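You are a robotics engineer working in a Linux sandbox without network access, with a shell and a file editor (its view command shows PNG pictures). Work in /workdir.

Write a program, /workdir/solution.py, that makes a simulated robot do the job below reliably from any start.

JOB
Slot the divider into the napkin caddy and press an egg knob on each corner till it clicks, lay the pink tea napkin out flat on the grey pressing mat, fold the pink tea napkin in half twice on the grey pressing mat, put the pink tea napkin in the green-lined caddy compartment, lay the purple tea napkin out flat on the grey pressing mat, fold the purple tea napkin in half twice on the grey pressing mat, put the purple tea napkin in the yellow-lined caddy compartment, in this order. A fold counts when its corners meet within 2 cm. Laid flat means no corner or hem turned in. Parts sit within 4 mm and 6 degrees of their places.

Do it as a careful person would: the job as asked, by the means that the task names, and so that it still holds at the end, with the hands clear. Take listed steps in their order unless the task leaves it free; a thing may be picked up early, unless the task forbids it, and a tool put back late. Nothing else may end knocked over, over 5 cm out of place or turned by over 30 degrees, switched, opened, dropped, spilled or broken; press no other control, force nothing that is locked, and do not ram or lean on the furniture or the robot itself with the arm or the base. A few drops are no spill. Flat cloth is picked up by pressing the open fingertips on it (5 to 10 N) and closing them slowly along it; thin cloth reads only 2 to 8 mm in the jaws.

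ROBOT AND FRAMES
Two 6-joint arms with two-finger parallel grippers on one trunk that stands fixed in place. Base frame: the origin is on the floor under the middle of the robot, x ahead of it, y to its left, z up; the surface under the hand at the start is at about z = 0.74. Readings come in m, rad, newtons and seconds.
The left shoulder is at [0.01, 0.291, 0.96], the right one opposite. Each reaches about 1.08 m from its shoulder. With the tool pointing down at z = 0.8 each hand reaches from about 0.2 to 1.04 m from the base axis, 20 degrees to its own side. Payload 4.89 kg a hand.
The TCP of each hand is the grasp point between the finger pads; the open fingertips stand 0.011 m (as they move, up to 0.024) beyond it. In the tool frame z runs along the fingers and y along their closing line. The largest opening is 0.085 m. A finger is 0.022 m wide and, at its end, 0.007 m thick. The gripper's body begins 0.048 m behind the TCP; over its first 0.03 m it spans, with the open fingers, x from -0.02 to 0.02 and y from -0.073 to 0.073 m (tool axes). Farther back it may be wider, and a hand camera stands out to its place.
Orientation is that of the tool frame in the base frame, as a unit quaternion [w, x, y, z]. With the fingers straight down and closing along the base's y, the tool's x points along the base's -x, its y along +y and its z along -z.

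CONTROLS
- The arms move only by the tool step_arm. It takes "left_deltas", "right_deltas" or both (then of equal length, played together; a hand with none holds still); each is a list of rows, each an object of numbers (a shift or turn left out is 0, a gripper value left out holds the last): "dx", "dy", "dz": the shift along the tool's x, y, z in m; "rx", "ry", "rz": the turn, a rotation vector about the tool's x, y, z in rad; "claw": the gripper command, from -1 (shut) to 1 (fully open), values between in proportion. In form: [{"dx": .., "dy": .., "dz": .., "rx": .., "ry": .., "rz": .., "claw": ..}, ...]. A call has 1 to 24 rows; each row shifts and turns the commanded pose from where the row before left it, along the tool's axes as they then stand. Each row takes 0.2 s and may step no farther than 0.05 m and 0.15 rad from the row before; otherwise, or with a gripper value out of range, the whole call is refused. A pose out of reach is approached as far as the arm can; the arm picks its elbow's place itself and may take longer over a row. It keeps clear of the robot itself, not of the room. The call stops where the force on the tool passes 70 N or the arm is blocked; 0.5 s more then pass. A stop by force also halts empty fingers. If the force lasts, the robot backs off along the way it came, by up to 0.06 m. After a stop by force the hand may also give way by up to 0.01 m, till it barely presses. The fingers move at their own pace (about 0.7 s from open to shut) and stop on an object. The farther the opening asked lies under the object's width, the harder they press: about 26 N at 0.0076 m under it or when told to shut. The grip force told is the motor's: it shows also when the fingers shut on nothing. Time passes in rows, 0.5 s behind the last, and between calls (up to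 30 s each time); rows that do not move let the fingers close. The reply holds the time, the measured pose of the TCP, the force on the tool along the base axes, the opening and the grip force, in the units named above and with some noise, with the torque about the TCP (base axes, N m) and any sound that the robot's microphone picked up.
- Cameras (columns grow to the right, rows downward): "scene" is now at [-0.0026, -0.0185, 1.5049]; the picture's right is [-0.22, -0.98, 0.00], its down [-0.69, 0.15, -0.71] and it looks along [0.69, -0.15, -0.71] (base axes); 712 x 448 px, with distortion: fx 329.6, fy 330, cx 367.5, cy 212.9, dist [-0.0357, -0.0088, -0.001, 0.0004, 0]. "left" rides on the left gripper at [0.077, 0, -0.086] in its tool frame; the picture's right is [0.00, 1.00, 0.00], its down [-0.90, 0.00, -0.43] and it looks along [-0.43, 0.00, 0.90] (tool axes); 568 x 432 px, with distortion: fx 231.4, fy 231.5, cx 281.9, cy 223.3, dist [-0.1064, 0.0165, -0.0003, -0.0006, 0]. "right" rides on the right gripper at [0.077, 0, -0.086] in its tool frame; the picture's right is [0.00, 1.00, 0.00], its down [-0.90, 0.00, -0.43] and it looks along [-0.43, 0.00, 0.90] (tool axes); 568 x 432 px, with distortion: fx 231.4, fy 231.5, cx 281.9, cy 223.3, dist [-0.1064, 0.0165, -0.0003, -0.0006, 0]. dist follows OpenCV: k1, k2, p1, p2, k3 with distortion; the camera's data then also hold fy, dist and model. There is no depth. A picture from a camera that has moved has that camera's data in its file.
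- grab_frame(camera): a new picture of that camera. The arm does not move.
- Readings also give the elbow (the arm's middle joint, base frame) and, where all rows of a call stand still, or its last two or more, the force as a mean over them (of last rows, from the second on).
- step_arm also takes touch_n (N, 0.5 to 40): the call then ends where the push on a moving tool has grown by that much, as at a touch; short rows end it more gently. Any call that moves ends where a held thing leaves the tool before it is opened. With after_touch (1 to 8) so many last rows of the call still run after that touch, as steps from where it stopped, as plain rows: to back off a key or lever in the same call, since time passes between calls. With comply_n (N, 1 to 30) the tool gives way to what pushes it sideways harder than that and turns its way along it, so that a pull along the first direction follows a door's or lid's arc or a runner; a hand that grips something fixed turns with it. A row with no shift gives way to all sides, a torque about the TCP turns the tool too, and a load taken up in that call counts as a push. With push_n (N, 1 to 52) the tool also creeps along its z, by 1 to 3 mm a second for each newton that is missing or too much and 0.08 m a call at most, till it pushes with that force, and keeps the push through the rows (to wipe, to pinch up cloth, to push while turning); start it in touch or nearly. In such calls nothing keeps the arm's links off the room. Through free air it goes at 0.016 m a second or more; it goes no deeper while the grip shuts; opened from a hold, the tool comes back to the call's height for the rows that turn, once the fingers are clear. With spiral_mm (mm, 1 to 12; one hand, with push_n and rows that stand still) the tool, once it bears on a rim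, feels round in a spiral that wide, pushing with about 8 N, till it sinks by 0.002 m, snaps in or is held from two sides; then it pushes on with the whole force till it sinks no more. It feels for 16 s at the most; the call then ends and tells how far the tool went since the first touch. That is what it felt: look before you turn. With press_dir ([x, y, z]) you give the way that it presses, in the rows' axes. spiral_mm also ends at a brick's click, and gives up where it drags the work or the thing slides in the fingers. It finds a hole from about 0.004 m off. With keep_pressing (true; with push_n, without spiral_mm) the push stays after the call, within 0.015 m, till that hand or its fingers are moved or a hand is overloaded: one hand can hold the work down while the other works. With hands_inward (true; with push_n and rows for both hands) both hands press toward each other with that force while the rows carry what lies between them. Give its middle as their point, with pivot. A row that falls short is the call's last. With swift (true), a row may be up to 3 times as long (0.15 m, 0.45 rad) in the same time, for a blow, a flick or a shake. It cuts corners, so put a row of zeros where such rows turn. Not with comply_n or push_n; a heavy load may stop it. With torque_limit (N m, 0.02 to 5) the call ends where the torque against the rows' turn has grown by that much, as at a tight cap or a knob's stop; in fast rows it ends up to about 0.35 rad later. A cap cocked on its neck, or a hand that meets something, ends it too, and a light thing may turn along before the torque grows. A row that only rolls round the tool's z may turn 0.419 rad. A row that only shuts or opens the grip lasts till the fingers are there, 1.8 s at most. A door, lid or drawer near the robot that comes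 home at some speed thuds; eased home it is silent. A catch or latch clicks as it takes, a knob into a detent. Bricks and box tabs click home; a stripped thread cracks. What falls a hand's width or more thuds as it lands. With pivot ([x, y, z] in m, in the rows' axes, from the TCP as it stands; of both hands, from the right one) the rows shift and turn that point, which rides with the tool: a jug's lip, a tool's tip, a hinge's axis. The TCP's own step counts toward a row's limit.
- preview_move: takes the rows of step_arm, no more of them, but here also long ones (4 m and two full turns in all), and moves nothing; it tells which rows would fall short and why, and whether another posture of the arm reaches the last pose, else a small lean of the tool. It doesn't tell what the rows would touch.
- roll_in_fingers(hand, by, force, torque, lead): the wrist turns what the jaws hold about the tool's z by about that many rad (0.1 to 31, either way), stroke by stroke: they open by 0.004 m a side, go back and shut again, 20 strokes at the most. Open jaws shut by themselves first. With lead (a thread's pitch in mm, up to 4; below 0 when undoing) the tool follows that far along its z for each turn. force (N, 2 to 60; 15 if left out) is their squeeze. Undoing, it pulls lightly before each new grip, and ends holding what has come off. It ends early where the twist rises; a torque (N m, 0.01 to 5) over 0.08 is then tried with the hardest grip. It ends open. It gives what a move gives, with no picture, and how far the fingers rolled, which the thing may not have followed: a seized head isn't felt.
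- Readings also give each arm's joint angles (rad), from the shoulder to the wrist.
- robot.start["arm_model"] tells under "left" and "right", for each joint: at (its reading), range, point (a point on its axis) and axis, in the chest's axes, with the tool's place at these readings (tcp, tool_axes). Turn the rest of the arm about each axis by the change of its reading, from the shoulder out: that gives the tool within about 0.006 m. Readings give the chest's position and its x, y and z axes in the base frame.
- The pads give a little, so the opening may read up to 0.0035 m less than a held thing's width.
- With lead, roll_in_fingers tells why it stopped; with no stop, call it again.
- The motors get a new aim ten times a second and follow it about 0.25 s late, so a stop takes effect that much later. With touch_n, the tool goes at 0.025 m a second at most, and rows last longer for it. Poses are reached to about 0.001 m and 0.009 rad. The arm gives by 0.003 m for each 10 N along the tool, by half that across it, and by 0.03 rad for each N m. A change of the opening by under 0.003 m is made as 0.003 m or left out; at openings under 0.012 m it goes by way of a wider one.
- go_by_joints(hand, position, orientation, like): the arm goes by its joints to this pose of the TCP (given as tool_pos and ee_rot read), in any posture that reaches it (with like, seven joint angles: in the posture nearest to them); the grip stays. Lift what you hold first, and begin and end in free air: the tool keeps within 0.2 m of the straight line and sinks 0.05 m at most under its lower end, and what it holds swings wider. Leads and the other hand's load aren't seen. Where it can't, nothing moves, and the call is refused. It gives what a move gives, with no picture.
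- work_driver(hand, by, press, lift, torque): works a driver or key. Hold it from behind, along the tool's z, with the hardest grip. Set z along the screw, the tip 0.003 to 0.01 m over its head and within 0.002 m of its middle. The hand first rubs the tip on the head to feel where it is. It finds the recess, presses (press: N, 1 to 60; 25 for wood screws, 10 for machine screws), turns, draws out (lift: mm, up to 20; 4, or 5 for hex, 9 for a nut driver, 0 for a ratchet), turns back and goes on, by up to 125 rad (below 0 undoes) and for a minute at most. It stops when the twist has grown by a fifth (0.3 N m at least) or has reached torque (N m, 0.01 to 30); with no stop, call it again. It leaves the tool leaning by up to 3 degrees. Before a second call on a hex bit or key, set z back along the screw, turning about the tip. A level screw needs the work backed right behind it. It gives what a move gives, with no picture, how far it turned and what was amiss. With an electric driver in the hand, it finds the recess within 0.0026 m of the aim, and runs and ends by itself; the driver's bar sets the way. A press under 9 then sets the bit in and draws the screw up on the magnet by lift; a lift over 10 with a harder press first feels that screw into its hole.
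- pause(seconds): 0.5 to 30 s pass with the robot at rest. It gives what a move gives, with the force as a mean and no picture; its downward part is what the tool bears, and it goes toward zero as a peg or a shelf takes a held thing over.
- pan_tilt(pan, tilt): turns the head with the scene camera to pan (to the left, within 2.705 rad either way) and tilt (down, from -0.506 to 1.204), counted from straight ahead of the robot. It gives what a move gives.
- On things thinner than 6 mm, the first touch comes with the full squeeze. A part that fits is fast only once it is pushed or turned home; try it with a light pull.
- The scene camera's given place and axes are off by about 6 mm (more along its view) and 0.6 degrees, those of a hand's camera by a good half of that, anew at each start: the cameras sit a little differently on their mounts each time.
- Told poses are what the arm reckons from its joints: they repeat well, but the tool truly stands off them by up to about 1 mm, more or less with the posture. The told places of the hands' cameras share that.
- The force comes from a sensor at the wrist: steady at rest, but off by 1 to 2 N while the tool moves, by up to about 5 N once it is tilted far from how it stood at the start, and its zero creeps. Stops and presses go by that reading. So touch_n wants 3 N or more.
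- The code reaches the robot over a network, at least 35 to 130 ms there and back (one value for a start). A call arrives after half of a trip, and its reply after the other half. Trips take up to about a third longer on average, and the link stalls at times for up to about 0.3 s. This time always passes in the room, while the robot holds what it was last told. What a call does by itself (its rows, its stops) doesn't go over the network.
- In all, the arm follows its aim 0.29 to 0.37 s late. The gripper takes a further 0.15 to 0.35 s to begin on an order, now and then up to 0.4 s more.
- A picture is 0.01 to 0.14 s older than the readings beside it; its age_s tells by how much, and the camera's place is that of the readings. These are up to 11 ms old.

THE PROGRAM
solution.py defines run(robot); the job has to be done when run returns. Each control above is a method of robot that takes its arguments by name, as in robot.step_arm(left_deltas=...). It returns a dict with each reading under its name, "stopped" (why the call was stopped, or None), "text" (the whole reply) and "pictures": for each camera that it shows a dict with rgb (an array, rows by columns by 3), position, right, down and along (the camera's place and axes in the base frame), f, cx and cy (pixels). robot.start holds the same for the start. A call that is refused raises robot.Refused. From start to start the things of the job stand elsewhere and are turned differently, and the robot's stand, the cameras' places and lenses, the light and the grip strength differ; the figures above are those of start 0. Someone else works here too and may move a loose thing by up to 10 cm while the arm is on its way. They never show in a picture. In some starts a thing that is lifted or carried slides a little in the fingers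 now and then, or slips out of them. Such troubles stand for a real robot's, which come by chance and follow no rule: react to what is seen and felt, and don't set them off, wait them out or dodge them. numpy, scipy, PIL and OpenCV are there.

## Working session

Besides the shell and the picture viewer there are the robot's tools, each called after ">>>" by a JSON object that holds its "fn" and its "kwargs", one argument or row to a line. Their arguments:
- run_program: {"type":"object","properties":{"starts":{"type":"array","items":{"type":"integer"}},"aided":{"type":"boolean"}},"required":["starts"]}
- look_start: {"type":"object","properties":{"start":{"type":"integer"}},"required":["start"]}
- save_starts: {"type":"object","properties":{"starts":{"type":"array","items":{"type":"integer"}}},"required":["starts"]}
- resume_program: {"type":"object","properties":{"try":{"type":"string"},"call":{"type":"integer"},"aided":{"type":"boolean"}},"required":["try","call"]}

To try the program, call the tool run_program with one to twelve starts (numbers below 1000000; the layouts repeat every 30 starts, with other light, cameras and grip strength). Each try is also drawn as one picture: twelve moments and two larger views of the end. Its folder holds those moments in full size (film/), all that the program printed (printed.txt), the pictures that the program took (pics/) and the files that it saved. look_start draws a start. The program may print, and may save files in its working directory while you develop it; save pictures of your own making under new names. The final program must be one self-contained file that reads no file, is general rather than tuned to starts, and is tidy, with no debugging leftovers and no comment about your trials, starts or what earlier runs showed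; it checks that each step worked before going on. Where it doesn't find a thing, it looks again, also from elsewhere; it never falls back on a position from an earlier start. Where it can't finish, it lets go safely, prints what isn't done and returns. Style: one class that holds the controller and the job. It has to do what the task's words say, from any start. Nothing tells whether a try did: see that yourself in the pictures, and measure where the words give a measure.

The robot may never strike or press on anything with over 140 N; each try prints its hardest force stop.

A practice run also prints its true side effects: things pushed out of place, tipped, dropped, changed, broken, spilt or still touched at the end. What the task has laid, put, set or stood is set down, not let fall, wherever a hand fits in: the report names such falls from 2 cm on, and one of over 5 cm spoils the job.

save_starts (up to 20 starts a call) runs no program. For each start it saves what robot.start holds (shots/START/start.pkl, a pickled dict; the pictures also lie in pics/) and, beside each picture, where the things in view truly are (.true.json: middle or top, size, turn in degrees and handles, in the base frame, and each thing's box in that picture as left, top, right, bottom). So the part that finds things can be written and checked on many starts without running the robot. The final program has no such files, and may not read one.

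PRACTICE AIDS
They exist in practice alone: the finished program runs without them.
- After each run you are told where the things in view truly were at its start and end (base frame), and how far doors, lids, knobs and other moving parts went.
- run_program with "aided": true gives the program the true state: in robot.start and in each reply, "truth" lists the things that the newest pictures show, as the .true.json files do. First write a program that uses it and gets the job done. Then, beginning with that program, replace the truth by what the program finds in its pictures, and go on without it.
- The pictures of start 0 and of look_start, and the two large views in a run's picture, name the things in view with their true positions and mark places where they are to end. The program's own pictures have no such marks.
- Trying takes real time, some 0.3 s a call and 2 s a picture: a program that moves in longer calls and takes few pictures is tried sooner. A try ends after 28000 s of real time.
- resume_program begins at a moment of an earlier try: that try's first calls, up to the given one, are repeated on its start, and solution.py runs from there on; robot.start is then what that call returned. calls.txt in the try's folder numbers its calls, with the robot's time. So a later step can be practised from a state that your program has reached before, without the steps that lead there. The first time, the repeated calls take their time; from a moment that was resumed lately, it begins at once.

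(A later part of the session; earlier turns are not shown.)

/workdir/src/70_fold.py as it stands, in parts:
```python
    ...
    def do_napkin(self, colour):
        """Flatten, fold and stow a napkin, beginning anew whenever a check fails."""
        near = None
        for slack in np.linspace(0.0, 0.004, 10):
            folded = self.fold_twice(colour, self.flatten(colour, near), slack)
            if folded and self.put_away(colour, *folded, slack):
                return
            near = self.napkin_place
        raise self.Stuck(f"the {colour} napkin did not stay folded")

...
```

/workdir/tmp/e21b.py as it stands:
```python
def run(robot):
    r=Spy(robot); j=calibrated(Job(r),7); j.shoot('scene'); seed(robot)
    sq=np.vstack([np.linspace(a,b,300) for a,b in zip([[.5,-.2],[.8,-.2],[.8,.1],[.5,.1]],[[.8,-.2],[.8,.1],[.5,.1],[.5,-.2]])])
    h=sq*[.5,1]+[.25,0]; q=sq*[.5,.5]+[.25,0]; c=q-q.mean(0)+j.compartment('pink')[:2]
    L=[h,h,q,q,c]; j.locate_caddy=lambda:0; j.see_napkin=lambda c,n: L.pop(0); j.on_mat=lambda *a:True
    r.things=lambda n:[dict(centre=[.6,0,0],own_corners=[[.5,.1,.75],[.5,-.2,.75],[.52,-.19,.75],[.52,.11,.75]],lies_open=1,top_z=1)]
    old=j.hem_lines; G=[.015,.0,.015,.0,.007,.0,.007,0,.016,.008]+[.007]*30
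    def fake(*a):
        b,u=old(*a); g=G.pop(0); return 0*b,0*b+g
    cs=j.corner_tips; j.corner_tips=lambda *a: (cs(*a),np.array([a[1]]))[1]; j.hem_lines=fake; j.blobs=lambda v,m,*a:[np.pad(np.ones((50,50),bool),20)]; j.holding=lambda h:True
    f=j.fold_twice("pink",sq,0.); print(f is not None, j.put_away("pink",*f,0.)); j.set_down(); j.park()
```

```bash
cd /workdir && python3 - <<'E'
f='src/70_fold.py'; s=open(f).read(); a='np.linspace(0.0, 0.004, 10)'; assert s.count(a)==1
open(f,'w').write(s.replace(a,'0.004 * np.linspace(0.0, 1.0, 10) ** 2'))
E
./build.sh e34.py tmp/e21b.py && python3 fake.py 7 | tail -3; ./build.sh && diff final_090.py solution.py; cp solution.py final_091.py; awk 'length>125' solution.py | wc -l; python3 -m pyflakes solution.py 2>/dev/null
```

```text
True True
45a46
> GLEAM = 0.12  # how much brighter than the cloth beside it a hem shows that stands on edge
69,70c70,71
< # fold and to the spine of the first, and the places where its sheets end, the uppermost one first.
< Corner = namedtuple("Corner", "place ways tips")
---
> # fold and to the spine of the first, the places where its sheets end, the uppermost one first, and its gleam.
> Corner = namedtuple("Corner", "place ways tips gleam")
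1092a1094,1106
>     def corner_gleam(self, picture, corner, ways):
>         """By what share the brightest thin line near a corner outshines the cloth on both sides of it."""
>         runs, offsets, gleams = np.arange(0.0, 0.04, 0.0005), np.arange(-0.005, 0.035, 0.0005), []
>         for inward, along in (ways, ways[::-1]):
>             points = corner + runs[:, None, None] * along + offsets[:, None] * inward
>             rgb, seen = self.sample(picture, np.insert(points, 2, self.floor(corner) + 0.002, axis=-1))
>             rgb = cv2.GaussianBlur(rgb, (0, 0), 0.6, sigmaY=1.0)
>             cloth = self.dyed(dict(rgb=rgb, chroma=self.chroma(picture, rgb), seen=seen))
>             light = np.log(rgb.sum(axis=-1) + 12)
>             ridges = (light[:, 4:-4] - np.maximum(light[:, 1:-7], light[:, 7:-1])) * cloth[:, :-8] * cloth[:, 8:]
>             gleams += [self.best_path(10 * ridges[row:row + 24])[1] / 10 for row in range(0, 56, 8)]
>         return max(gleams)
> 
1585c1599
<                 return Corner(place, ways, tips)
---
>                 return Corner(place, ways, tips, self.corner_gleam(picture, place, ways))
1590c1604,1607
<         A sheet out of place makes the outline too large, notches its corner or leaves a gap beside the top sheet."""
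---
>         A sheet out of place makes the outline too large, notches its corner or leaves a gap beside the top sheet;
>         a hem that stands on edge gleams, and holds its corner up and away from the others."""
>         if corner.gleam > GLEAM + 20 * slack:
>             return False
1712c1729
<         for slack in np.linspace(0.0, 0.004, 8):
---
>         for slack in 0.004 * np.linspace(0.0, 1.0, 10) ** 2:
0
```

>>> {"fn": "run_program", "kwargs": {
  "starts": [212,213,214,215,216,217,218,219,220,221]
}}

```text
start 212: the program ran to its end; ended at 1064 s after 462 calls; force stops 1, the hardest at 70 N; side effects: none; picture: runs/091_start212/film.png
truly, at the start (base frame, m): napkin caddy middle [0.704, -0.336, 0.76], turned -97.0 degrees; caddy divider middle [0.677, -0.044, 0.771], turned -86.0 degrees; egg knob middle [0.633, -0.05, 0.76], turned 84.0 degrees; egg knob middle [0.46, 0.0, 0.76], turned 44.0 degrees; egg knob middle [0.568, -0.091, 0.76], turned 28.0 degrees; egg knob middle [0.632, 0.128, 0.76], turned -126.0 degrees; tea napkin middle [0.491, 0.344, 0.76], its own corners [[0.537, 0.441, 0.742], [0.51, 0.34, 0.741], [0.443, 0.229, 0.741], [0.511, 0.358, 0.785]], 20% lying open; grey pressing mat top [0.603, -0.008, 0.745], turned -90.0 degrees; green-lined caddy compartment top [0.609, -0.324, 0.748], turned -97.0 degrees; tea napkin middle [0.789, 0.329, 0.757], its own corners [[0.682, 0.341, 0.752], [0.764, 0.299, 0.741], [0.88, 0.268, 0.741], [0.781, 0.383, 0.741]], 19% lying open; yellow-lined caddy compartment top [0.8, -0.347, 0.748], turned -97.0 degrees
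truly, at the end (base frame, m): napkin caddy middle [0.705, -0.336, 0.76], turned -97.0 degrees; caddy divider middle [0.705, -0.336, 0.778], turned -97.0 degrees; egg knob middle [0.889, -0.443, 0.788], turned 53.0 degrees; egg knob middle [0.5, -0.395, 0.788], turned -5.0 degrees; egg knob middle [0.521, -0.228, 0.788], turned 7.0 degrees; egg knob middle [0.91, -0.276, 0.788], turned -159.0 degrees; tea napkin middle [0.609, -0.331, 0.752], its own corners [[0.542, -0.263, 0.749], [0.543, -0.256, 0.754], [0.539, -0.257, 0.756], [0.546, -0.264, 0.755]], 25% lying open; grey pressing mat top [0.603, -0.008, 0.745], turned -90.0 degrees; green-lined caddy compartment top [0.61, -0.324, 0.748], turned -97.0 degrees; tea napkin middle [0.802, -0.357, 0.751], its own corners [[0.739, -0.287, 0.749], [0.738, -0.28, 0.75], [0.733, -0.279, 0.749], [0.732, -0.292, 0.763]], 26% lying open; yellow-lined caddy compartment top [0.8, -0.347, 0.748], turned -97.0 degrees
The caddy is assembled and both napkins lie folded in their compartments.

start 213: the program ran to its end; ended at 5271 s after 2063 calls; force stops 1, the hardest at 70 N; side effects: none; picture: runs/091_start213/film.png
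truly, at the start (base frame, m): napkin caddy middle [0.644, -0.491, 0.76], turned -108.0 degrees; caddy divider middle [0.488, -0.182, 0.771], turned -105.0 degrees; egg knob middle [0.581, -0.188, 0.76], turned -115.0 degrees; egg knob middle [0.638, -0.144, 0.76], turned -93.0 degrees; egg knob middle [0.418, -0.151, 0.76], turned -78.0 degrees; egg knob middle [0.693, -0.075, 0.76], turned 49.0 degrees; tea napkin middle [0.467, 0.236, 0.758], its own corners [[0.53, 0.317, 0.741], [0.48, 0.235, 0.741], [0.4, 0.141, 0.741], [0.494, 0.207, 0.777]], 17% lying open; grey pressing mat top [0.553, -0.108, 0.745], turned -90.0 degrees; green-lined caddy compartment top [0.552, -0.462, 0.748], turned -108.0 degrees; tea napkin middle [0.712, 0.163, 0.756], its own corners [[0.588, 0.228, 0.741], [0.669, 0.181, 0.741], [0.797, 0.085, 0.741], [0.799, 0.239, 0.741]], 29% lying open; yellow-lined caddy compartment top [0.735, -0.52, 0.748], turned -108.0 degrees
truly, at the end (base frame, m): napkin caddy middle [0.644, -0.49, 0.76], turned -108.0 degrees; caddy divider middle [0.645, -0.49, 0.778], turned -108.0 degrees; egg knob middle [0.483, -0.351, 0.788], turned -134.0 degrees; egg knob middle [0.806, -0.629, 0.788], turned -133.0 degrees; egg knob middle [0.432, -0.511, 0.788], turned -142.0 degrees; egg knob middle [0.857, -0.469, 0.788], turned 23.0 degrees; tea napkin middle [0.55, -0.475, 0.752], its own corners [[0.502, -0.389, 0.749], [0.501, -0.39, 0.749], [0.504, -0.39, 0.755], [0.502, -0.389, 0.75]], 25% lying open; grey pressing mat top [0.553, -0.108, 0.745], turned -90.0 degrees; green-lined caddy compartment top [0.553, -0.461, 0.748], turned -108.0 degrees; tea napkin middle [0.59, -0.105, 0.751], its own corners [[0.517, -0.168, 0.75], [0.52, -0.177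, 0.759], [0.525, -0.172, 0.763], [0.532, -0.175, 0.746]], 25% lying open; yellow-lined caddy compartment top [0.736, -0.519, 0.748], turned -108.0 degrees
Stopped: the purple napkin did not stay folded. Not done: flattening, folding and stowing the purple napkin.

start 214: the program ran to its end; ended at 455 s after 246 calls; force stops 0; side effects: none; picture: runs/091_start214/film.png
truly, at the start (base frame, m): napkin caddy middle [0.674, -0.429, 0.76], turned -91.0 degrees; caddy divider middle [0.628, -0.095, 0.771], turned -83.0 degrees; egg knob middle [0.45, -0.176, 0.76], turned -162.0 degrees; egg knob middle [0.416, -0.089, 0.76], turned 25.0 degrees; egg knob middle [0.535, -0.132, 0.76], turned -111.0 degrees; egg knob middle [0.648, -0.235, 0.76], turned -132.0 degrees; tea napkin middle [0.453, 0.255, 0.759], its own corners [[0.526, 0.328, 0.743], [0.468, 0.255, 0.741], [0.38, 0.175, 0.741], [0.456, 0.24, 0.788]], 19% lying open; grey pressing mat top [0.553, -0.108, 0.745], turned -90.0 degrees; green-lined caddy compartment top [0.578, -0.427, 0.748], turned -91.0 degrees; tea napkin middle [0.699, 0.169, 0.754], its own corners [[0.579, 0.216, 0.743], [0.65, 0.157, 0.741], [0.799, 0.082, 0.741], [0.784, 0.229, 0.741]], 25% lying open; yellow-lined caddy compartment top [0.77, -0.431, 0.748], turned -91.0 degrees
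truly, at the end (base frame, m): napkin caddy middle [0.674, -0.429, 0.76], turned -91.0 degrees; caddy divider middle [0.674, -0.429, 0.778], turned -91.0 degrees; egg knob middle [0.479, -0.342, 0.788], turned 171.0 degrees; egg knob middle [0.476, -0.51, 0.788], turned -31.0 degrees; egg knob middle [0.971, -0.494, 0.751], turned -172.0 degrees; egg knob middle [0.823, -0.49, 0.759], turned -18.0 degrees; tea napkin middle [0.453, 0.255, 0.759], its own corners [[0.526, 0.328, 0.743], [0.468, 0.255, 0.741], [0.38, 0.175, 0.741], [0.456, 0.24, 0.788]], 19% lying open; grey pressing mat top [0.553, -0.108, 0.745], turned -90.0 degrees; green-lined caddy compartment top [0.578, -0.427, 0.748], turned -91.0 degrees; tea napkin middle [0.699, 0.169, 0.754], its own corners [[0.579, 0.216, 0.743], [0.65, 0.157, 0.741], [0.799, 0.082, 0.741], [0.784, 0.229, 0.741]], 25% lying open; yellow-lined caddy compartment top [0.77, -0.431, 0.748], turned -91.0 degrees; twig nest middle [0.49, 0.84, 0.747], turned -90.0 degrees
Stopped: an egg knob did not click on. Not done: pressing the egg knobs on; flattening, folding and stowing the pink napkin; flattening, folding and stowing the purple napkin.

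start 215: the program ran to its end; ended at 3291 s after 1338 calls; force stops 1, the hardest at 70 N; side effects: none; picture: runs/091_start215/film.png
truly, at the start (base frame, m): napkin caddy middle [0.627, -0.412, 0.76], turned -102.0 degrees; caddy divider middle [0.54, -0.044, 0.771], turned -64.0 degrees; egg knob middle [0.643, -0.139, 0.76], turned -11.0 degrees; egg knob middle [0.729, -0.2, 0.76], turned 160.0 degrees; egg knob middle [0.658, -0.044, 0.76], turned 97.0 degrees; egg knob middle [0.744, -0.068, 0.76], turned 7.0 degrees; tea napkin middle [0.48, 0.282, 0.757], its own corners [[0.512, 0.38, 0.742], [0.544, 0.253, 0.741], [0.471, 0.176, 0.741], [0.405, 0.271, 0.778]], 26% lying open; grey pressing mat top [0.603, -0.058, 0.745], turned -90.0 degrees; green-lined caddy compartment top [0.533, -0.392, 0.748], turned -102.0 degrees; tea napkin middle [0.754, 0.24, 0.754], its own corners [[0.632, 0.3, 0.742], [0.681, 0.228, 0.755], [0.853, 0.229, 0.741], [0.837, 0.328, 0.741]], 32% lying open; yellow-lined caddy compartment top [0.721, -0.432, 0.748], turned -102.0 degrees
truly, at the end (base frame, m): napkin caddy middle [0.627, -0.412, 0.76], turned -102.0 degrees; caddy divider middle [0.627, -0.411, 0.778], turned -102.0 degrees; egg knob middle [0.418, -0.454, 0.788], turned -64.0 degrees; egg knob middle [0.802, -0.534, 0.788], turned 125.0 degrees; egg knob middle [0.452, -0.289, 0.788], turned 73.0 degrees; egg knob middle [0.836, -0.37, 0.788], turned -24.0 degrees; tea napkin middle [0.535, -0.388, 0.752], its own corners [[0.478, -0.306, 0.759], [0.487, -0.3, 0.757], [0.482, -0.299, 0.755], [0.48, -0.313, 0.749]], 26% lying open; grey pressing mat top [0.603, -0.058, 0.745], turned -90.0 degrees; green-lined caddy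 compartment top [0.533, -0.392, 0.748], turned -102.0 degrees; tea napkin middle [0.718, -0.435, 0.751], its own corners [[0.664, -0.355, 0.754], [0.667, -0.357, 0.748], [0.67, -0.345, 0.75], [0.665, -0.346, 0.749]], 26% lying open; yellow-lined caddy compartment top [0.721, -0.431, 0.748], turned -102.0 degrees
The caddy is assembled and both napkins lie folded in their compartments.

start 216: the program ran to its end; ended at 977 s after 437 calls; force stops 0; side effects: none; picture: runs/091_start216/film.png
truly, at the start (base frame, m): napkin caddy middle [0.738, -0.451, 0.76], turned -95.0 degrees; caddy divider middle [0.655, -0.061, 0.771], turned -98.0 degrees; egg knob middle [0.785, -0.189, 0.76], turned -108.0 degrees; egg knob middle [0.81, -0.274, 0.76], turned 8.0 degrees; egg knob middle [0.546, -0.036, 0.76], turned -54.0 degrees; egg knob middle [0.571, 0.047, 0.76], turned -80.0 degrees; tea napkin middle [0.541, 0.216, 0.755], its own corners [[0.571, 0.307, 0.741], [0.558, 0.206, 0.741], [0.518, 0.111, 0.741], [0.513, 0.166, 0.756]], 18% lying open; grey pressing mat top [0.653, -0.108, 0.745], turned -90.0 degrees; green-lined caddy compartment top [0.642, -0.442, 0.748], turned -95.0 degrees; tea napkin middle [0.856, 0.221, 0.756], its own corners [[0.744, 0.223, 0.748], [0.827, 0.2, 0.741], [0.962, 0.173, 0.741], [0.848, 0.267, 0.741]], 21% lying open; yellow-lined caddy compartment top [0.833, -0.46, 0.748], turned -95.0 degrees
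truly, at the end (base frame, m): napkin caddy middle [0.738, -0.45, 0.76], turned -95.0 degrees; caddy divider middle [0.738, -0.45, 0.778], turned -95.0 degrees; egg knob middle [0.925, -0.552, 0.788], turned -126.0 degrees; egg knob middle [0.941, -0.385, 0.788], turned -34.0 degrees; egg knob middle [0.535, -0.516, 0.788], turned -100.0 degrees; egg knob middle [0.55, -0.348, 0.788], turned -116.0 degrees; tea napkin middle [0.642, -0.446, 0.751], its own corners [[0.568, -0.375, 0.752], [0.571, -0.377, 0.749], [0.572, -0.378, 0.749], [0.58, -0.377, 0.755]], 26% lying open; grey pressing mat top [0.653, -0.108, 0.745], turned -90.0 degrees; green-lined caddy compartment top [0.642, -0.441, 0.748], turned -95.0 degrees; tea napkin middle [0.831, -0.47, 0.751], its own corners [[0.77, -0.389, 0.756], [0.772, -0.393, 0.75], [0.772, -0.395, 0.749], [0.769, -0.397, 0.756]], 26% lying open; yellow-lined caddy compartment top [0.833, -0.459, 0.748], turned -95.0 degrees
The caddy is assembled and both napkins lie folded in their compartments.

start 217: the program ran to its end; ended at 1307 s after 559 calls; force stops 0; side effects: none; picture: runs/091_start217/film.png
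truly, at the start (base frame, m): napkin caddy middle [0.704, -0.407, 0.76], turned 103.0 degrees; caddy divider middle [0.697, -0.124, 0.771], turned -79.0 degrees; egg knob middle [0.781, -0.016, 0.76], turned -84.0 degrees; egg knob middle [0.523, 0.014, 0.76], turned 85.0 degrees; egg knob middle [0.519, -0.042, 0.76], turned 164.0 degrees; egg knob middle [0.612, -0.158, 0.76], turned -159.0 degrees; tea napkin middle [0.534, 0.286, 0.762], its own corners [[0.551, 0.381, 0.741], [0.557, 0.276, 0.74], [0.502, 0.181, 0.741], [0.556, 0.292, 0.795]], 18% lying open; grey pressing mat top [0.653, -0.058, 0.745], turned -90.0 degrees; green-lined caddy compartment top [0.798, -0.385, 0.748], turned 103.0 degrees; tea napkin middle [0.823, 0.264, 0.755], its own corners [[0.704, 0.305, 0.751], [0.734, 0.247, 0.747], [0.946, 0.23, 0.741], [0.855, 0.38, 0.744]], 30% lying open; yellow-lined caddy compartment top [0.611, -0.429, 0.748], turned 103.0 degrees
truly, at the end (base frame, m): napkin caddy middle [0.704, -0.407, 0.76], turned 103.0 degrees; caddy divider middle [0.705, -0.406, 0.778], turned -77.0 degrees; egg knob middle [0.533, -0.534, 0.788], turned -137.0 degrees; egg knob middle [0.914, -0.443, 0.788], turned 44.0 degrees; egg knob middle [0.876, -0.28, 0.788], turned 144.0 degrees; egg knob middle [0.494, -0.37, 0.788], turned 169.0 degrees; tea napkin middle [0.795, -0.385, 0.753], its own corners [[0.71, -0.344, 0.758], [0.705, -0.341, 0.759], [0.699, -0.34, 0.752], [0.717, -0.342, 0.749]], 26% lying open; grey pressing mat top [0.653, -0.058, 0.745], turned -90.0 degrees; green-lined caddy compartment top [0.798, -0.385, 0.748], turned 103.0 degrees; tea napkin middle [0.611, -0.436, 0.751], its own corners [[0.526, -0.388, 0.749], [0.532, -0.385,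 0.762], [0.529, -0.387, 0.761], [0.527, -0.383, 0.751]], 26% lying open; yellow-lined caddy compartment top [0.611, -0.429, 0.748], turned 103.0 degrees
The caddy is assembled and both napkins lie folded in their compartments.

start 218: the program ran to its end; ended at 1459 s after 633 calls; force stops 0; side effects: none; picture: runs/091_start218/film.png
truly, at the start (base frame, m): napkin caddy middle [0.845, -0.401, 0.76], turned 92.0 degrees; caddy divider middle [0.823, 0.006, 0.771], turned -96.0 degrees; egg knob middle [0.717, 0.025, 0.76], turned 67.0 degrees; egg knob middle [0.678, 0.097, 0.76], turned 24.0 degrees; egg knob middle [0.763, -0.105, 0.76], turned 166.0 degrees; egg knob middle [0.621, 0.057, 0.76], turned -18.0 degrees; tea napkin middle [0.634, 0.342, 0.757], its own corners [[0.671, 0.433, 0.741], [0.647, 0.339, 0.74], [0.599, 0.23, 0.741], [0.677, 0.348, 0.776]], 19% lying open; grey pressing mat top [0.753, -0.008, 0.745], turned -90.0 degrees; green-lined caddy compartment top [0.941, -0.397, 0.748], turned 92.0 degrees; tea napkin middle [0.899, 0.343, 0.756], its own corners [[0.782, 0.336, 0.751], [0.851, 0.311, 0.747], [1.008, 0.371, 0.741], [0.856, 0.45, 0.742]], 28% lying open; yellow-lined caddy compartment top [0.749, -0.405, 0.748], turned 92.0 degrees
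truly, at the end (base frame, m): napkin caddy middle [0.847, -0.402, 0.76], turned 92.0 degrees; caddy divider middle [0.846, -0.4, 0.778], turned -88.0 degrees; egg knob middle [0.654, -0.493, 0.788], turned -128.0 degrees; egg knob middle [1.045, -0.478, 0.788], turned -12.0 degrees; egg knob middle [0.648, -0.325, 0.788], turned 141.0 degrees; egg knob middle [1.039, -0.31, 0.788], turned -36.0 degrees; tea napkin middle [0.943, -0.395, 0.751], its own corners [[0.866, -0.322, 0.753], [0.871, -0.322, 0.749], [0.871, -0.336, 0.751], [0.877, -0.335, 0.768]], 26% lying open; grey pressing mat top [0.753, -0.008, 0.745], turned -90.0 degrees; green-lined caddy compartment top [0.942, -0.398, 0.748], turned 92.0 degrees; tea napkin middle [0.746, -0.41, 0.751], its own corners [[0.669, -0.344, 0.754], [0.672, -0.351, 0.754], [0.674, -0.349, 0.749], [0.674, -0.342, 0.749]], 26% lying open; yellow-lined caddy compartment top [0.751, -0.405, 0.748], turned 92.0 degrees
The caddy is assembled and both napkins lie folded in their compartments.

start 219: the program ran to its end; ended at 5122 s after 1994 calls; force stops 0; side effects: none; picture: runs/091_start219/film.png
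truly, at the start (base frame, m): napkin caddy middle [0.807, -0.439, 0.76], turned -99.0 degrees; caddy divider middle [0.735, -0.119, 0.771], turned -93.0 degrees; egg knob middle [0.673, -0.179, 0.76], turned 107.0 degrees; egg knob middle [0.7, 0.029, 0.76], turned 88.0 degrees; egg knob middle [0.683, -0.104, 0.76], turned -111.0 degrees; egg knob middle [0.634, -0.015, 0.76], turned -67.0 degrees; tea napkin middle [0.579, 0.293, 0.761], its own corners [[0.597, 0.385, 0.741], [0.608, 0.277, 0.741], [0.543, 0.183, 0.741], [0.603, 0.313, 0.776]], 19% lying open; grey pressing mat top [0.703, -0.058, 0.745], turned -90.0 degrees; green-lined caddy compartment top [0.712, -0.424, 0.748], turned -99.0 degrees; tea napkin middle [0.834, 0.286, 0.759], its own corners [[0.726, 0.297, 0.751], [0.801, 0.267, 0.741], [0.936, 0.248, 0.741], [0.833, 0.348, 0.761]], 19% lying open; yellow-lined caddy compartment top [0.902, -0.454, 0.748], turned -99.0 degrees
truly, at the end (base frame, m): napkin caddy middle [0.807, -0.438, 0.76], turned -99.0 degrees; caddy divider middle [0.808, -0.44, 0.778], turned -99.0 degrees; egg knob middle [0.627, -0.325, 0.788], turned 103.0 degrees; egg knob middle [1.014, -0.386, 0.788], turned 68.0 degrees; egg knob middle [0.988, -0.552, 0.788], turned -146.0 degrees; egg knob middle [0.601, -0.491, 0.788], turned -120.0 degrees; tea napkin middle [0.713, -0.433, 0.751], its own corners [[0.661, -0.35, 0.757], [0.654, -0.359, 0.749], [0.65, -0.353, 0.754], [0.66, -0.35, 0.755]], 26% lying open; grey pressing mat top [0.703, -0.058, 0.745], turned -90.0 degrees; green-lined caddy compartment top [0.713, -0.423, 0.748], turned -99.0 degrees; tea napkin middle [0.896, -0.455, 0.753], its own corners [[0.837, -0.389, 0.754], [0.822, -0.387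, 0.753], [0.822, -0.381, 0.754], [0.834, -0.4, 0.769]], 25% lying open; yellow-lined caddy compartment top [0.902, -0.454, 0.748], turned -99.0 degrees
The caddy is assembled and both napkins lie folded in their compartments.

start 220: the program ran to its end; ended at 6456 s after 2510 calls; force stops 0; side effects: none; picture: runs/091_start220/film.png
truly, at the start (base frame, m): napkin caddy middle [0.766, -0.389, 0.76], turned -99.0 degrees; caddy divider middle [0.708, -0.016, 0.771], turned -77.0 degrees; egg knob middle [0.616, -0.124, 0.76], turned -127.0 degrees; egg knob middle [0.609, -0.034, 0.76], turned 87.0 degrees; egg knob middle [0.688, -0.191, 0.76], turned 167.0 degrees; egg knob middle [0.562, -0.085, 0.76], turned -37.0 degrees; tea napkin middle [0.598, 0.302, 0.763], its own corners [[0.606, 0.415, 0.741], [0.622, 0.293, 0.741], [0.59, 0.198, 0.742], [0.603, 0.27, 0.785]], 18% lying open; grey pressing mat top [0.703, -0.058, 0.745], turned -90.0 degrees; green-lined caddy compartment top [0.671, -0.373, 0.748], turned -99.0 degrees; tea napkin middle [0.859, 0.255, 0.755], its own corners [[0.729, 0.303, 0.753], [0.827, 0.25, 0.741], [0.938, 0.275, 0.741], [0.927, 0.357, 0.741]], 31% lying open; yellow-lined caddy compartment top [0.861, -0.405, 0.748], turned -99.0 degrees
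truly, at the end (base frame, m): napkin caddy middle [0.766, -0.39, 0.76], turned -99.0 degrees; caddy divider middle [0.766, -0.39, 0.778], turned -99.0 degrees; egg knob middle [0.946, -0.504, 0.788], turned -158.0 degrees; egg knob middle [0.586, -0.275, 0.788], turned 75.0 degrees; egg knob middle [0.973, -0.339, 0.788], turned 151.0 degrees; egg knob middle [0.559, -0.441, 0.788], turned -82.0 degrees; tea napkin middle [0.675, -0.39, 0.752], its own corners [[0.619, -0.308, 0.751], [0.619, -0.323, 0.748], [0.624, -0.303, 0.753], [0.623, -0.305, 0.75]], 26% lying open; grey pressing mat top [0.703, -0.058, 0.745], turned -90.0 degrees; green-lined caddy compartment top [0.671, -0.374, 0.748], turned -99.0 degrees; tea napkin middle [0.855, -0.413, 0.752], its own corners [[0.796, -0.336, 0.755], [0.786, -0.349, 0.748], [0.79, -0.337, 0.749], [0.792, -0.333, 0.751]], 26% lying open; yellow-lined caddy compartment top [0.861, -0.405, 0.748], turned -99.0 degrees
The caddy is assembled and both napkins lie folded in their compartments.

start 221: the program ran to its end; ended at 2294 s after 931 calls; force stops 0; side effects: none; picture: runs/091_start221/film.png
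truly, at the start (base frame, m): napkin caddy middle [0.665, -0.361, 0.76], turned -95.0 degrees; caddy divider middle [0.65, 0.036, 0.771], turned -86.0 degrees; egg knob middle [0.514, -0.034, 0.76], turned -151.0 degrees; egg knob middle [0.57, -0.08, 0.76], turned 134.0 degrees; egg knob middle [0.606, -0.007, 0.76], turned -26.0 degrees; egg knob middle [0.701, -0.14, 0.76], turned -57.0 degrees; tea napkin middle [0.506, 0.327, 0.757], its own corners [[0.542, 0.425, 0.741], [0.526, 0.315, 0.741], [0.496, 0.209, 0.741], [0.467, 0.281, 0.753]], 19% lying open; grey pressing mat top [0.603, -0.008, 0.745], turned -90.0 degrees; green-lined caddy compartment top [0.57, -0.352, 0.748], turned -95.0 degrees; tea napkin middle [0.778, 0.372, 0.755], its own corners [[0.652, 0.384, 0.747], [0.749, 0.355, 0.741], [0.877, 0.328, 0.741], [0.794, 0.495, 0.741]], 30% lying open; yellow-lined caddy compartment top [0.761, -0.37, 0.748], turned -95.0 degrees
truly, at the end (base frame, m): napkin caddy middle [0.665, -0.36, 0.76], turned -95.0 degrees; caddy divider middle [0.665, -0.361, 0.778], turned -95.0 degrees; egg knob middle [0.462, -0.426, 0.788], turned 160.0 degrees; egg knob middle [0.477, -0.259, 0.788], turned 112.0 degrees; egg knob middle [0.852, -0.462, 0.788], turned -60.0 degrees; egg knob middle [0.868, -0.295, 0.788], turned -72.0 degrees; tea napkin middle [0.568, -0.354, 0.752], its own corners [[0.5, -0.288, 0.755], [0.497, -0.282, 0.759], [0.493, -0.281, 0.75], [0.515, -0.286, 0.749]], 26% lying open; grey pressing mat top [0.603, -0.008, 0.745], turned -90.0 degrees; green-lined caddy compartment top [0.569, -0.352, 0.748], turned -95.0 degrees; tea napkin middle [0.758, -0.364, 0.752], its own corners [[0.694, -0.283, 0.749], [0.693, -0.286, 0.75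], [0.692, -0.29, 0.757], [0.702, -0.296, 0.748]], 26% lying open; yellow-lined caddy compartment top [0.76, -0.369, 0.748], turned -95.0 degrees
The caddy is assembled and both napkins lie folded in their compartments.
```

```bash
cd /workdir && cat > t88.py <<'E'
import numpy as np
E={212:([[0.542,-0.263,0.749],[0.543,-0.256,0.754],[0.539,-0.257,0.756],[0.546,-0.264,0.755]],[[0.739,-0.287,0.749],[0.738,-0.28,0.75],[0.733,-0.279,0.749],[0.732,-0.292,0.763]]),
213:([[0.502,-0.389,0.749],[0.501,-0.39,0.749],[0.504,-0.39,0.755],[0.502,-0.389,0.75]],[[0.517,-0.168,0.75],[0.52,-0.177,0.759],[0.525,-0.172,0.763],[0.532,-0.175,0.746]]),
215:([[0.478,-0.306,0.759],[0.487,-0.3,0.757],[0.482,-0.299,0.755],[0.48,-0.313,0.749]],[[0.664,-0.355,0.754],[0.667,-0.357,0.748],[0.67,-0.345,0.75],[0.665,-0.346,0.749]]),
216:([[0.568,-0.375,0.752],[0.571,-0.377,0.749],[0.572,-0.378,0.749],[0.58,-0.377,0.755]],[[0.77,-0.389,0.756],[0.772,-0.393,0.75],[0.772,-0.395,0.749],[0.769,-0.397,0.756]]),
217:([[0.71,-0.344,0.758],[0.705,-0.341,0.759],[0.699,-0.34,0.752],[0.717,-0.342,0.749]],[[0.526,-0.388,0.749],[0.532,-0.385,0.762],[0.529,-0.387,0.761],[0.527,-0.383,0.751]]),
218:([[0.866,-0.322,0.753],[0.871,-0.322,0.749],[0.871,-0.336,0.751],[0.877,-0.335,0.768]],[[0.669,-0.344,0.754],[0.672,-0.351,0.754],[0.674,-0.349,0.749],[0.674,-0.342,0.749]]),
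219:([[0.661,-0.35,0.757],[0.654,-0.359,0.749],[0.65,-0.353,0.754],[0.66,-0.35,0.755]],[[0.837,-0.389,0.754],[0.822,-0.387,0.753],[0.822,-0.381,0.754],[0.834,-0.4,0.769]]),
220:([[0.619,-0.308,0.751],[0.619,-0.323,0.748],[0.624,-0.303,0.753],[0.623,-0.305,0.75]],[[0.796,-0.336,0.755],[0.786,-0.349,0.748],[0.79,-0.337,0.749],[0.792,-0.333,0.751]]),
221:([[0.5,-0.288,0.755],[0.497,-0.282,0.759],[0.493,-0.281,0.75],[0.515,-0.286,0.749]],[[0.694,-0.283,0.749],[0.693,-0.286,0.75],[0.692,-0.29,0.757],[0.702,-0.296,0.748]])}
if __name__=='__main__':
  for s,N in E.items():
    o=[]
    for C in N:
        C=1000*np.array(C); o.append('3D %.1f xy %.1f rad %.1f'%(np.linalg.norm(C[:,None]-C,axis=2).max(),np.linalg.norm(C[:,None,:2]-C[:,:2],axis=2).max(),np.linalg.norm(C-C.mean(0),axis=1).max()))
    print(s,' | '.join(o))
E
python3 t88.py; cat runs/091_start214/printed.txt; tail -130 runs/091_start214/calls.txt | cut -c1-110 | awk '{printf "%s; ",$0}' | cut -c1-5000
```

```text
212 3D 9.9 xy 9.9 rad 5.5 | 3D 19.1 xy 13.4 rad 13.2
213 3D 6.7 xy 3.0 rad 4.6 | 3D 18.6 xy 16.6 rad 12.2
215 3D 16.8 xy 14.8 rad 10.6 | 3D 12.5 xy 12.4 rad 6.7
216 3D 12.5 xy 12.2 rad 8.2 | 3D 9.4 xy 8.1 rad 5.6
217 3D 18.4 xy 18.1 rad 10.8 | 3D 14.6 xy 6.7 rad 7.5
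218 3D 23.8 xy 17.0 rad 15.3 | 3D 10.5 xy 9.2 rad 5.4
219 3D 13.9 xy 11.4 rad 8.0 | 3D 27.0 xy 22.5 rad 16.6
220 3D 21.2 xy 20.6 rad 13.7 | 3D 17.8 xy 17.1 rad 11.7
221 3D 22.6 xy 22.6 rad 14.5 | 3D 15.3 xy 15.3 rad 10.4
Stopped: an egg knob did not click on. Not done: pressing the egg knobs on; flattening, folding and stowing the pink napkin; flattening, folding and stowing the purple napkin.
117 206.7 s step_arm; 118 207.9 s step_arm; 119 208.0 s grab_frame; 120 208.1 s grab_frame; 121 212.3 s step_arm; 122 212.4 s grab_frame; 123 216.2 s step_arm; 124 216.3 s grab_frame; 125 219.3 s step_arm; 126 219.4 s grab_frame; 127 221.5 s step_arm; 128 222.7 s step_arm; 129 223.8 s step_arm; 130 226.0 s step_arm; 131 229.4 s step_arm; 132 229.5 s grab_frame; 133 233.7 s step_arm; 134 233.8 s grab_frame; 135 238.4 s step_arm; 136 238.5 s grab_frame; 137 242.7 s step_arm; 138 242.8 s grab_frame; 139 247.3 s step_arm; 140 247.4 s grab_frame; 141 251.6 s step_arm; 142 251.7 s grab_frame; 143 256.3 s step_arm; 144 257.4 s step_arm; 145 258.6 s step_arm; 146 259.7 s step_arm; 147 260.9 s step_arm; 148 261.9 s step_arm; 149 263.3 s step_arm; 150 273.4 s step_arm; 151 274.8 s step_arm; 152 275.9 s step_arm; 153 276.1 s grab_frame; 154 276.2 s grab_frame; 155 280.4 s step_arm; 156 280.5 s grab_frame; 157 284.2 s step_arm; 158 284.3 s grab_frame; 159 288.4 s step_arm; 160 288.5 s grab_frame; 161 291.2 s step_arm; 162 291.3 s grab_frame; 163 296.9 s step_arm; 164 298.3 s step_arm; 165 299.5 s step_arm; 166 300.6 s step_arm; 167 301.8 s step_arm; 168 303.5 s step_arm; 169 305.1 s step_arm; 170 306.4 s step_arm; 171 309.0 s step_arm; 172 309.1 s grab_frame; 173 312.8 s step_arm; 174 312.9 s grab_frame; 175 316.9 s step_arm; 176 317.0 s grab_frame; 177 319.8 s step_arm; 178 319.9 s grab_frame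; 179 324.0 s step_arm; 180 325.4 s step_arm; 181 326.9 s step_arm; 182 328.7 s step_arm; 183 330.0 s step_arm; 184 335.6 s step_arm; 185 335.7 s grab_frame; 186 339.4 s step_arm; 187 339.5 s grab_frame; 188 343.5 s step_arm; 189 343.6 s grab_frame; 190 346.4 s step_arm; 191 346.5 s grab_frame; 192 350.5 s step_arm; 193 351.9 s step_arm; 194 353.0 s step_arm; 195 355.0 s step_arm; 196 356.8 s step_arm; 197 358.1 s step_arm; 198 363.6 s step_arm; 199 363.8 s grab_frame; 200 367.5 s step_arm; 201 367.6 s grab_frame; 202 371.7 s step_arm; 203 371.8 s grab_frame; 204 374.6 s step_arm; 205 374.7 s grab_frame; 206 378.7 s step_arm; 207 380.0 s step_arm; 208 381.2 s step_arm; 209 382.4 s step_arm; 210 383.5 s step_arm; 211 385.1 s step_arm; 212 386.6 s step_arm; 213 388.0 s step_arm; 214 393.5 s step_arm; 215 393.6 s grab_frame; 216 397.3 s step_arm; 217 397.4 s grab_frame; 218 401.4 s step_arm; 219 401.5 s grab_frame; 220 404.2 s step_arm; 221 404.3 s grab_frame; 222 408.3 s step_arm; 223 409.6 s step_arm; 224 410.8 s step_arm; 225 413.0 s step_arm; 226 414.7 s step_arm; 227 416.1 s step_arm; 228 421.6 s step_arm; 229 421.8 s grab_frame; 230 425.4 s step_arm; 231 425.5 s grab_frame; 232 429.3 s step_arm; 233 429.4 s grab_frame; 234 432.2 s step_arm; 235 432.3 s grab_frame; 236 436.4 s step_arm; 237 437.7 s step_arm; 238 438.9 s step_arm; 239 440.0 s step_arm; 240 441.2 s step_arm; 241 442.7 s step_arm; 242 444.3 s step_arm; 243 445.6 s step_arm; 244 451.2 s step_arm; 245 451.3 s grab_frame; 246 455.4 s step_arm; 
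```

View /workdir/runs/091_start214/film.png

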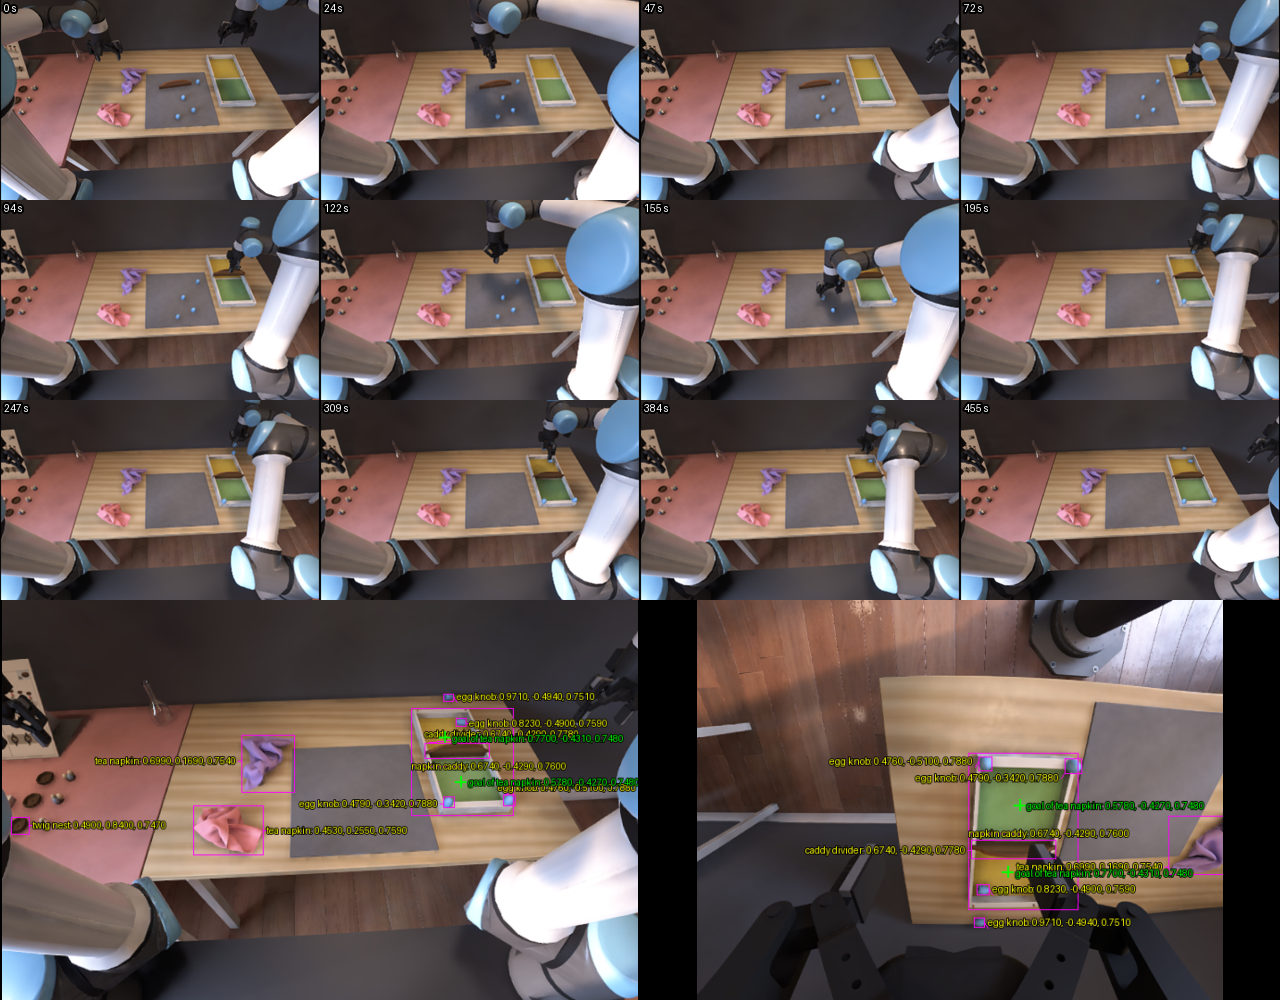

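```bash
cd /workdir && grep -n "def " src/40_assembly.py | head -40; sed -n '/def spot_eggs/,$p' src/40_assembly.py
```

```text
3:    def spot_divider(self, picture, near):
12:    def centred(self, picture, frame, z, shown=DIVIDER_HALF):
24:    def locate_divider(self):
44:    def feel_top(self, frame):
53:    def divider_in_slots(self, picture):
58:    def overhang(self, picture):
68:    def slot_divider(self):
84:    def carry_divider(self, divider, top):
113:    def let_go(self, hand, width, lift=0.05):
121:    def pegs(self):
124:    def spot_eggs(self, picture, z=EGG_Z):
133:    def egg_outline(self, picture, near, z):
137:    def near_peg(self, picture, egg):
142:    def locate_egg(self):
144:        def pictures():
170:    def lies(outline):
173:    def socket_depth(self, centre, way):
183:    def waist_pose(self, place, yaw, lean):
189:    def stand_up(self, centre, bearing):
210:    def egg_pose(self, centre, z, yaw, lean):
214:    def peg_attitude(self, *places):
223:    def held_egg(self, picture):
231:    def sight_peg(self, index, swing):
242:    def holds_egg(self):
245:    def fit_egg(self, index):
282:    def press_down(self, hand, force, rest=2, **options):
286:    def egg_on_peg(self, peg):
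290:    def thumb(self, peg, yaw, lean):
301:    def fit_eggs(self):
    def spot_eggs(self, picture, z=EGG_Z):
        """Rough places of all egg knobs in a picture."""
        view = self.table_view(picture, z, 0.002)
        blueness = (view["rgb"] @ [-1, 0, 1]).astype(np.float32)
        standout = cv2.morphologyEx(blueness, cv2.MORPH_TOPHAT, np.ones((21, 21), np.uint8))
        blue = self.coloured(view, "blue") & (standout > 25) & self.inside(view, self.table, -0.005)
        return [view["xy"][patch].mean(axis=0) for patch in self.blobs(view, blue, 1.5e-4, 0.006)
                if patch.sum() * view["cell"] ** 2 < 2e-3 and np.median(view["chroma"][patch][:, 0]) < -0.04]

    def egg_outline(self, picture, near, z):
        outline = self.round_outline(picture, np.asarray(near[:2]), z, (0.006, 0.024), (-1, 0, 1))
        return outline if outline and 0.010 < outline[1][1] < 0.0145 else None

    def near_peg(self, picture, egg):
        """Whether an egg seen at that place on the table's level would be on a peg at a peg's level."""
        raised = self.on_plane(picture, self.project(picture, np.append(egg, EGG_Z)), EGG_Z + EGG_RISE)
        return np.linalg.norm(self.pegs() - raised, axis=1).min() < 0.008

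    def locate_egg(self):
        """A loose egg's outline from straight above: the nearest one that stands, else one that lies."""
        def pictures():
            yield self.look("right", self.mat, 0.32, self.outward("right", self.mat))
            yield from self.views_of_table()

        for picture in pictures():
            eggs, lying = [egg for egg in self.spot_eggs(picture) if not self.near_peg(picture, egg)], None
            for egg in sorted(eggs, key=lambda egg: egg[0]):
                for _ in range(2):
                    self.park(["left"])
                    close = self.look("right", egg, 0.17, self.outward("right", egg))
                    seen = [other for other in self.spot_eggs(close) if not self.near_peg(close, other)]
                    nearest = min(seen, key=lambda other: np.linalg.norm(other - egg), default=None)
                    outline = None if nearest is None else self.egg_outline(close, nearest, EGG_Z)
                    if outline is None:
                        break
                    if np.linalg.norm(outline[0] - egg) < 0.015:
                        if not self.lies(outline):
                            return outline
                        lying = outline
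                        break
                    egg = outline[0]
            if lying:
                return lying
        raise self.Stuck("no loose egg knob was found")

    @staticmethod
    def lies(outline):
        return outline[1][0] - outline[1][1] > 0.002

    def socket_depth(self, centre, way):
        """How dark a hole shows at one end of an egg that lies on the mat, seen aslant."""
        plane = self.outward("right", centre)
        yaw = plane + self.wrap(self.bearing(way) + np.pi / 2 - plane, np.pi)
        picture = self.look("right", centre + 0.11 * way, 0.16, yaw)
        view = self.overhead(picture, centre + 0.0155 * way, 0.015, MAT_Z + EGG_RADIUS, 0.0005)
        blue = cv2.GaussianBlur(view["rgb"][..., 2].astype(np.float32), (0, 0), 1.5)
        holes = cv2.morphologyEx(blue, cv2.MORPH_BLACKHAT, np.ones((21, 21), np.uint8))
        return holes[18:-18, 18:-18].max() / blue.max()

    def waist_pose(self, place, yaw, lean):
        """The hand's pose with the very tips of the fingers at the waist of an egg that rests at a place."""
        pose = self.posed(place, self.floor(place) + EGG_RADIUS, yaw, lean)
        pose[:3] -= self.rotation(yaw, lean).apply([0, 0, TIP - 0.006])
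        return self.within_reach("right", pose)

    def stand_up(self, centre, bearing):
        """Tip a lying egg onto its base; where there is no room for that, first lay it in the middle of the mat."""
        spot = self.mat[:2] - 0.03
        plane = self.outward("right", spot)
        if np.linalg.norm(centre - spot) < 0.08 and abs(self.wrap(bearing - plane, np.pi)) > 0.35:
            base = max(self.heading(bearing), -self.heading(bearing), key=partial(self.socket_depth, centre))
            start = self.waist_pose(centre + 0.003 * base, plane + self.wrap(self.bearing(base) - plane), 0.5)
            end = self.waist_pose(spot, plane, -1.0)
        else:
            by_long_wall = abs(self.offsets_in(self.caddy, centre)[1] - CADDY_HALF[1]) < 0.035
            along_wall = self.caddy[2] + np.pi / 2 * by_long_wall
            yaw = plane + self.wrap((bearing if self.has_room(centre) else along_wall) - plane, np.pi)
            start = self.reaching("right", centre, self.floor(centre) + EGG_RADIUS - 0.006, yaw)
            end = self.waist_pose(spot, yaw + self.wrap(plane + 0.8 - bearing, np.pi), 0.0)
        self.travel({"right": self.raised(start, 0.05)}, jaws=0.042, clearance=0.86)
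        self.arrive("right", start)
        self.set_jaws(["right"], 0.0)
        if self.holds_egg() and self.travel({"right": self.raised(end, 0.01)}, clearance=0.86):
            self.move({"right": [self.shifted("right", -0.014)]}, touch_n=3.0)
        self.let_go("right", 0.046)

    def egg_pose(self, centre, z, yaw, lean):
        """The hand's pose with an egg's middle at that place."""
        return self.posed(centre - EGG_HOLD * np.tan(lean) * self.heading(yaw), z + EGG_HOLD, yaw, lean)

    def peg_attitude(self, *places):
        """Yaw (from outward) and the least lean with which the hand can work at all these places."""
        for swing, lean in [(0.0, lean) for lean in (0.0, 0.1, -0.1, 0.2, -0.2, 0.3, -0.3, 0.4)] + \
                           [(2.88, -lean) for lean in np.arange(0.4, 0.95, 0.05)]:
            if all(self.reachable("right", self.egg_pose(place, z, self.outward("right", place) + swing, lean))
                   for place in places for z in (EGG_Z, EGG_Z + EGG_RISE + 0.015)):
                return swing, lean
        raise self.Stuck("a corner of the caddy is out of reach")

    def held_egg(self, picture):
        """How many rows the held egg's middle is off its place in a picture of the right hand."""
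        position, rotation = picture["tool"]
        column, row = np.round(self.project(picture, position + rotation.apply([0, 0, EGG_HOLD]))).astype(int)
        warmth = self.chroma(picture, cv2.GaussianBlur(picture["rgb"], (0, 0), 1.2))[..., 1]
        slope = np.gradient(warmth[row - 48:row + 42, column - 5:column + 6].mean(axis=1))
        return (slope[:45].argmin() + 45 + slope[45:].argmax()) / 2 - 49

    def sight_peg(self, index, swing):
        """Measure a peg's place from above; with the picture."""
        for _ in range(3):
            peg = self.pegs()[index]
            picture = self.look("right", peg, 0.18, self.outward("right", peg) + swing)
            outline = self.round_outline(picture, peg, PEG_Z, (0.001, 0.007), (1, -0.5, -0.8))
            if outline and np.linalg.norm(outline[0] - peg) < 0.004 and 0.002 < outline[1][1] < 0.0045:
                return outline[0], picture
            self.locate_caddy()
        return self.pegs()[index], picture

    def holds_egg(self):
        return 0.018 < self.opening("right") < 0.034

    def fit_egg(self, index):
        """Fetch an egg and press it on a peg; True if it clicked."""
        outline = centre, _, bearing = self.locate_egg()
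        if self.lies(outline):
            self.stand_up(centre, bearing)
            return False
        swing, lean = self.peg_attitude(centre, self.pegs()[index])
        grasp = self.egg_pose(centre, EGG_Z, self.outward("right", centre) + swing, lean)
        self.travel({"right": self.raised(grasp, 0.04)}, jaws=0.046, clearance=0.84)
        self.arrive("right", grasp)
        grip = self.measured("right")[1].inv().apply(np.append(centre, EGG_Z) - self.measured("right")[0]) * [1, 0, 1]
        self.set_jaws(["right"], 0.0)
        if not self.holds_egg():
            self.let_go("right", 0.046)
            return False
        peg, picture = self.sight_peg(index, swing)
        if self.holds_egg() and abs(self.held_egg(picture)) > 5.0:
            self.travel({"right": self.raised(grasp, 0.02)}, clearance=0.84)
            self.move({"right": [self.shifted("right", -0.022)]}, touch_n=3.0)
            self.let_go("right", 0.046)
            return False
        pose = self.posed(peg, EGG_Z + EGG_RISE + 0.012, self.outward("right", peg) + swing, lean)
        pose[:3] -= self.rotation(*pose[3:]).apply(grip)
        if not (self.holds_egg() and self.travel({"right": pose}, clearance=0.84)):
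            return False
        self.arrive("right", pose)
        self.heard.clear()
        self.move({"right": [self.shifted("right", -0.016)]}, touch_n=4.0)
        self.press_down("right", 7.0)
        on_top = self.height("right") > pose[2] - 0.0102
        self.press_down("right", 28.0, **({"spiral_mm": 4} if on_top else {}))
        self.let_go("right", 0.046, 0.04)
        for _ in range(2):
            if "snap" not in self.heard and self.egg_on_peg(peg):
                self.thumb(peg, pose[3], lean)
        return "snap" in self.heard

    def press_down(self, hand, force, rest=2, **options):
        down = self.aim[hand][1].inv().apply([0, 0, -1.0])
        self.move({hand: [self.pose[hand]]}, rest=rest, push_n=force, press_dir=down.tolist(), **options)

    def egg_on_peg(self, peg):
        outline = self.egg_outline(self.shoot("right"), peg, EGG_Z + EGG_RISE)
        return outline is not None and np.linalg.norm(outline[0] - peg) < 0.006

    def thumb(self, peg, yaw, lean):
        """Press a seated egg home from above with the shut fingertips."""
        touch = np.array([-0.009 * np.sign(lean) * (abs(lean) > 0.05), 0, TIP])
        top = np.append(peg, EGG_Z + EGG_RISE + 0.016 + 0.02) - self.rotation(yaw, lean).apply(touch)
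        self.set_jaws(["right"], 0.0)
        self.arrive("right", [*top, yaw, lean, 0.0])
        self.move({"right": [self.shifted("right", -0.026)]}, touch_n=4.0)
        self.press_down("right", 32.0, rest=6)
        self.move({"right": [self.within_reach("right", self.shifted("right", 0.05))]}, rest=1)
        self.set_jaws(["right"], 0.046)

    def fit_eggs(self):
        for index in range(4):
            for _ in range(8):
                if self.fit_egg(index):
                    break
                self.locate_caddy()
            else:
                raise self.Stuck("an egg knob did not click on")
```

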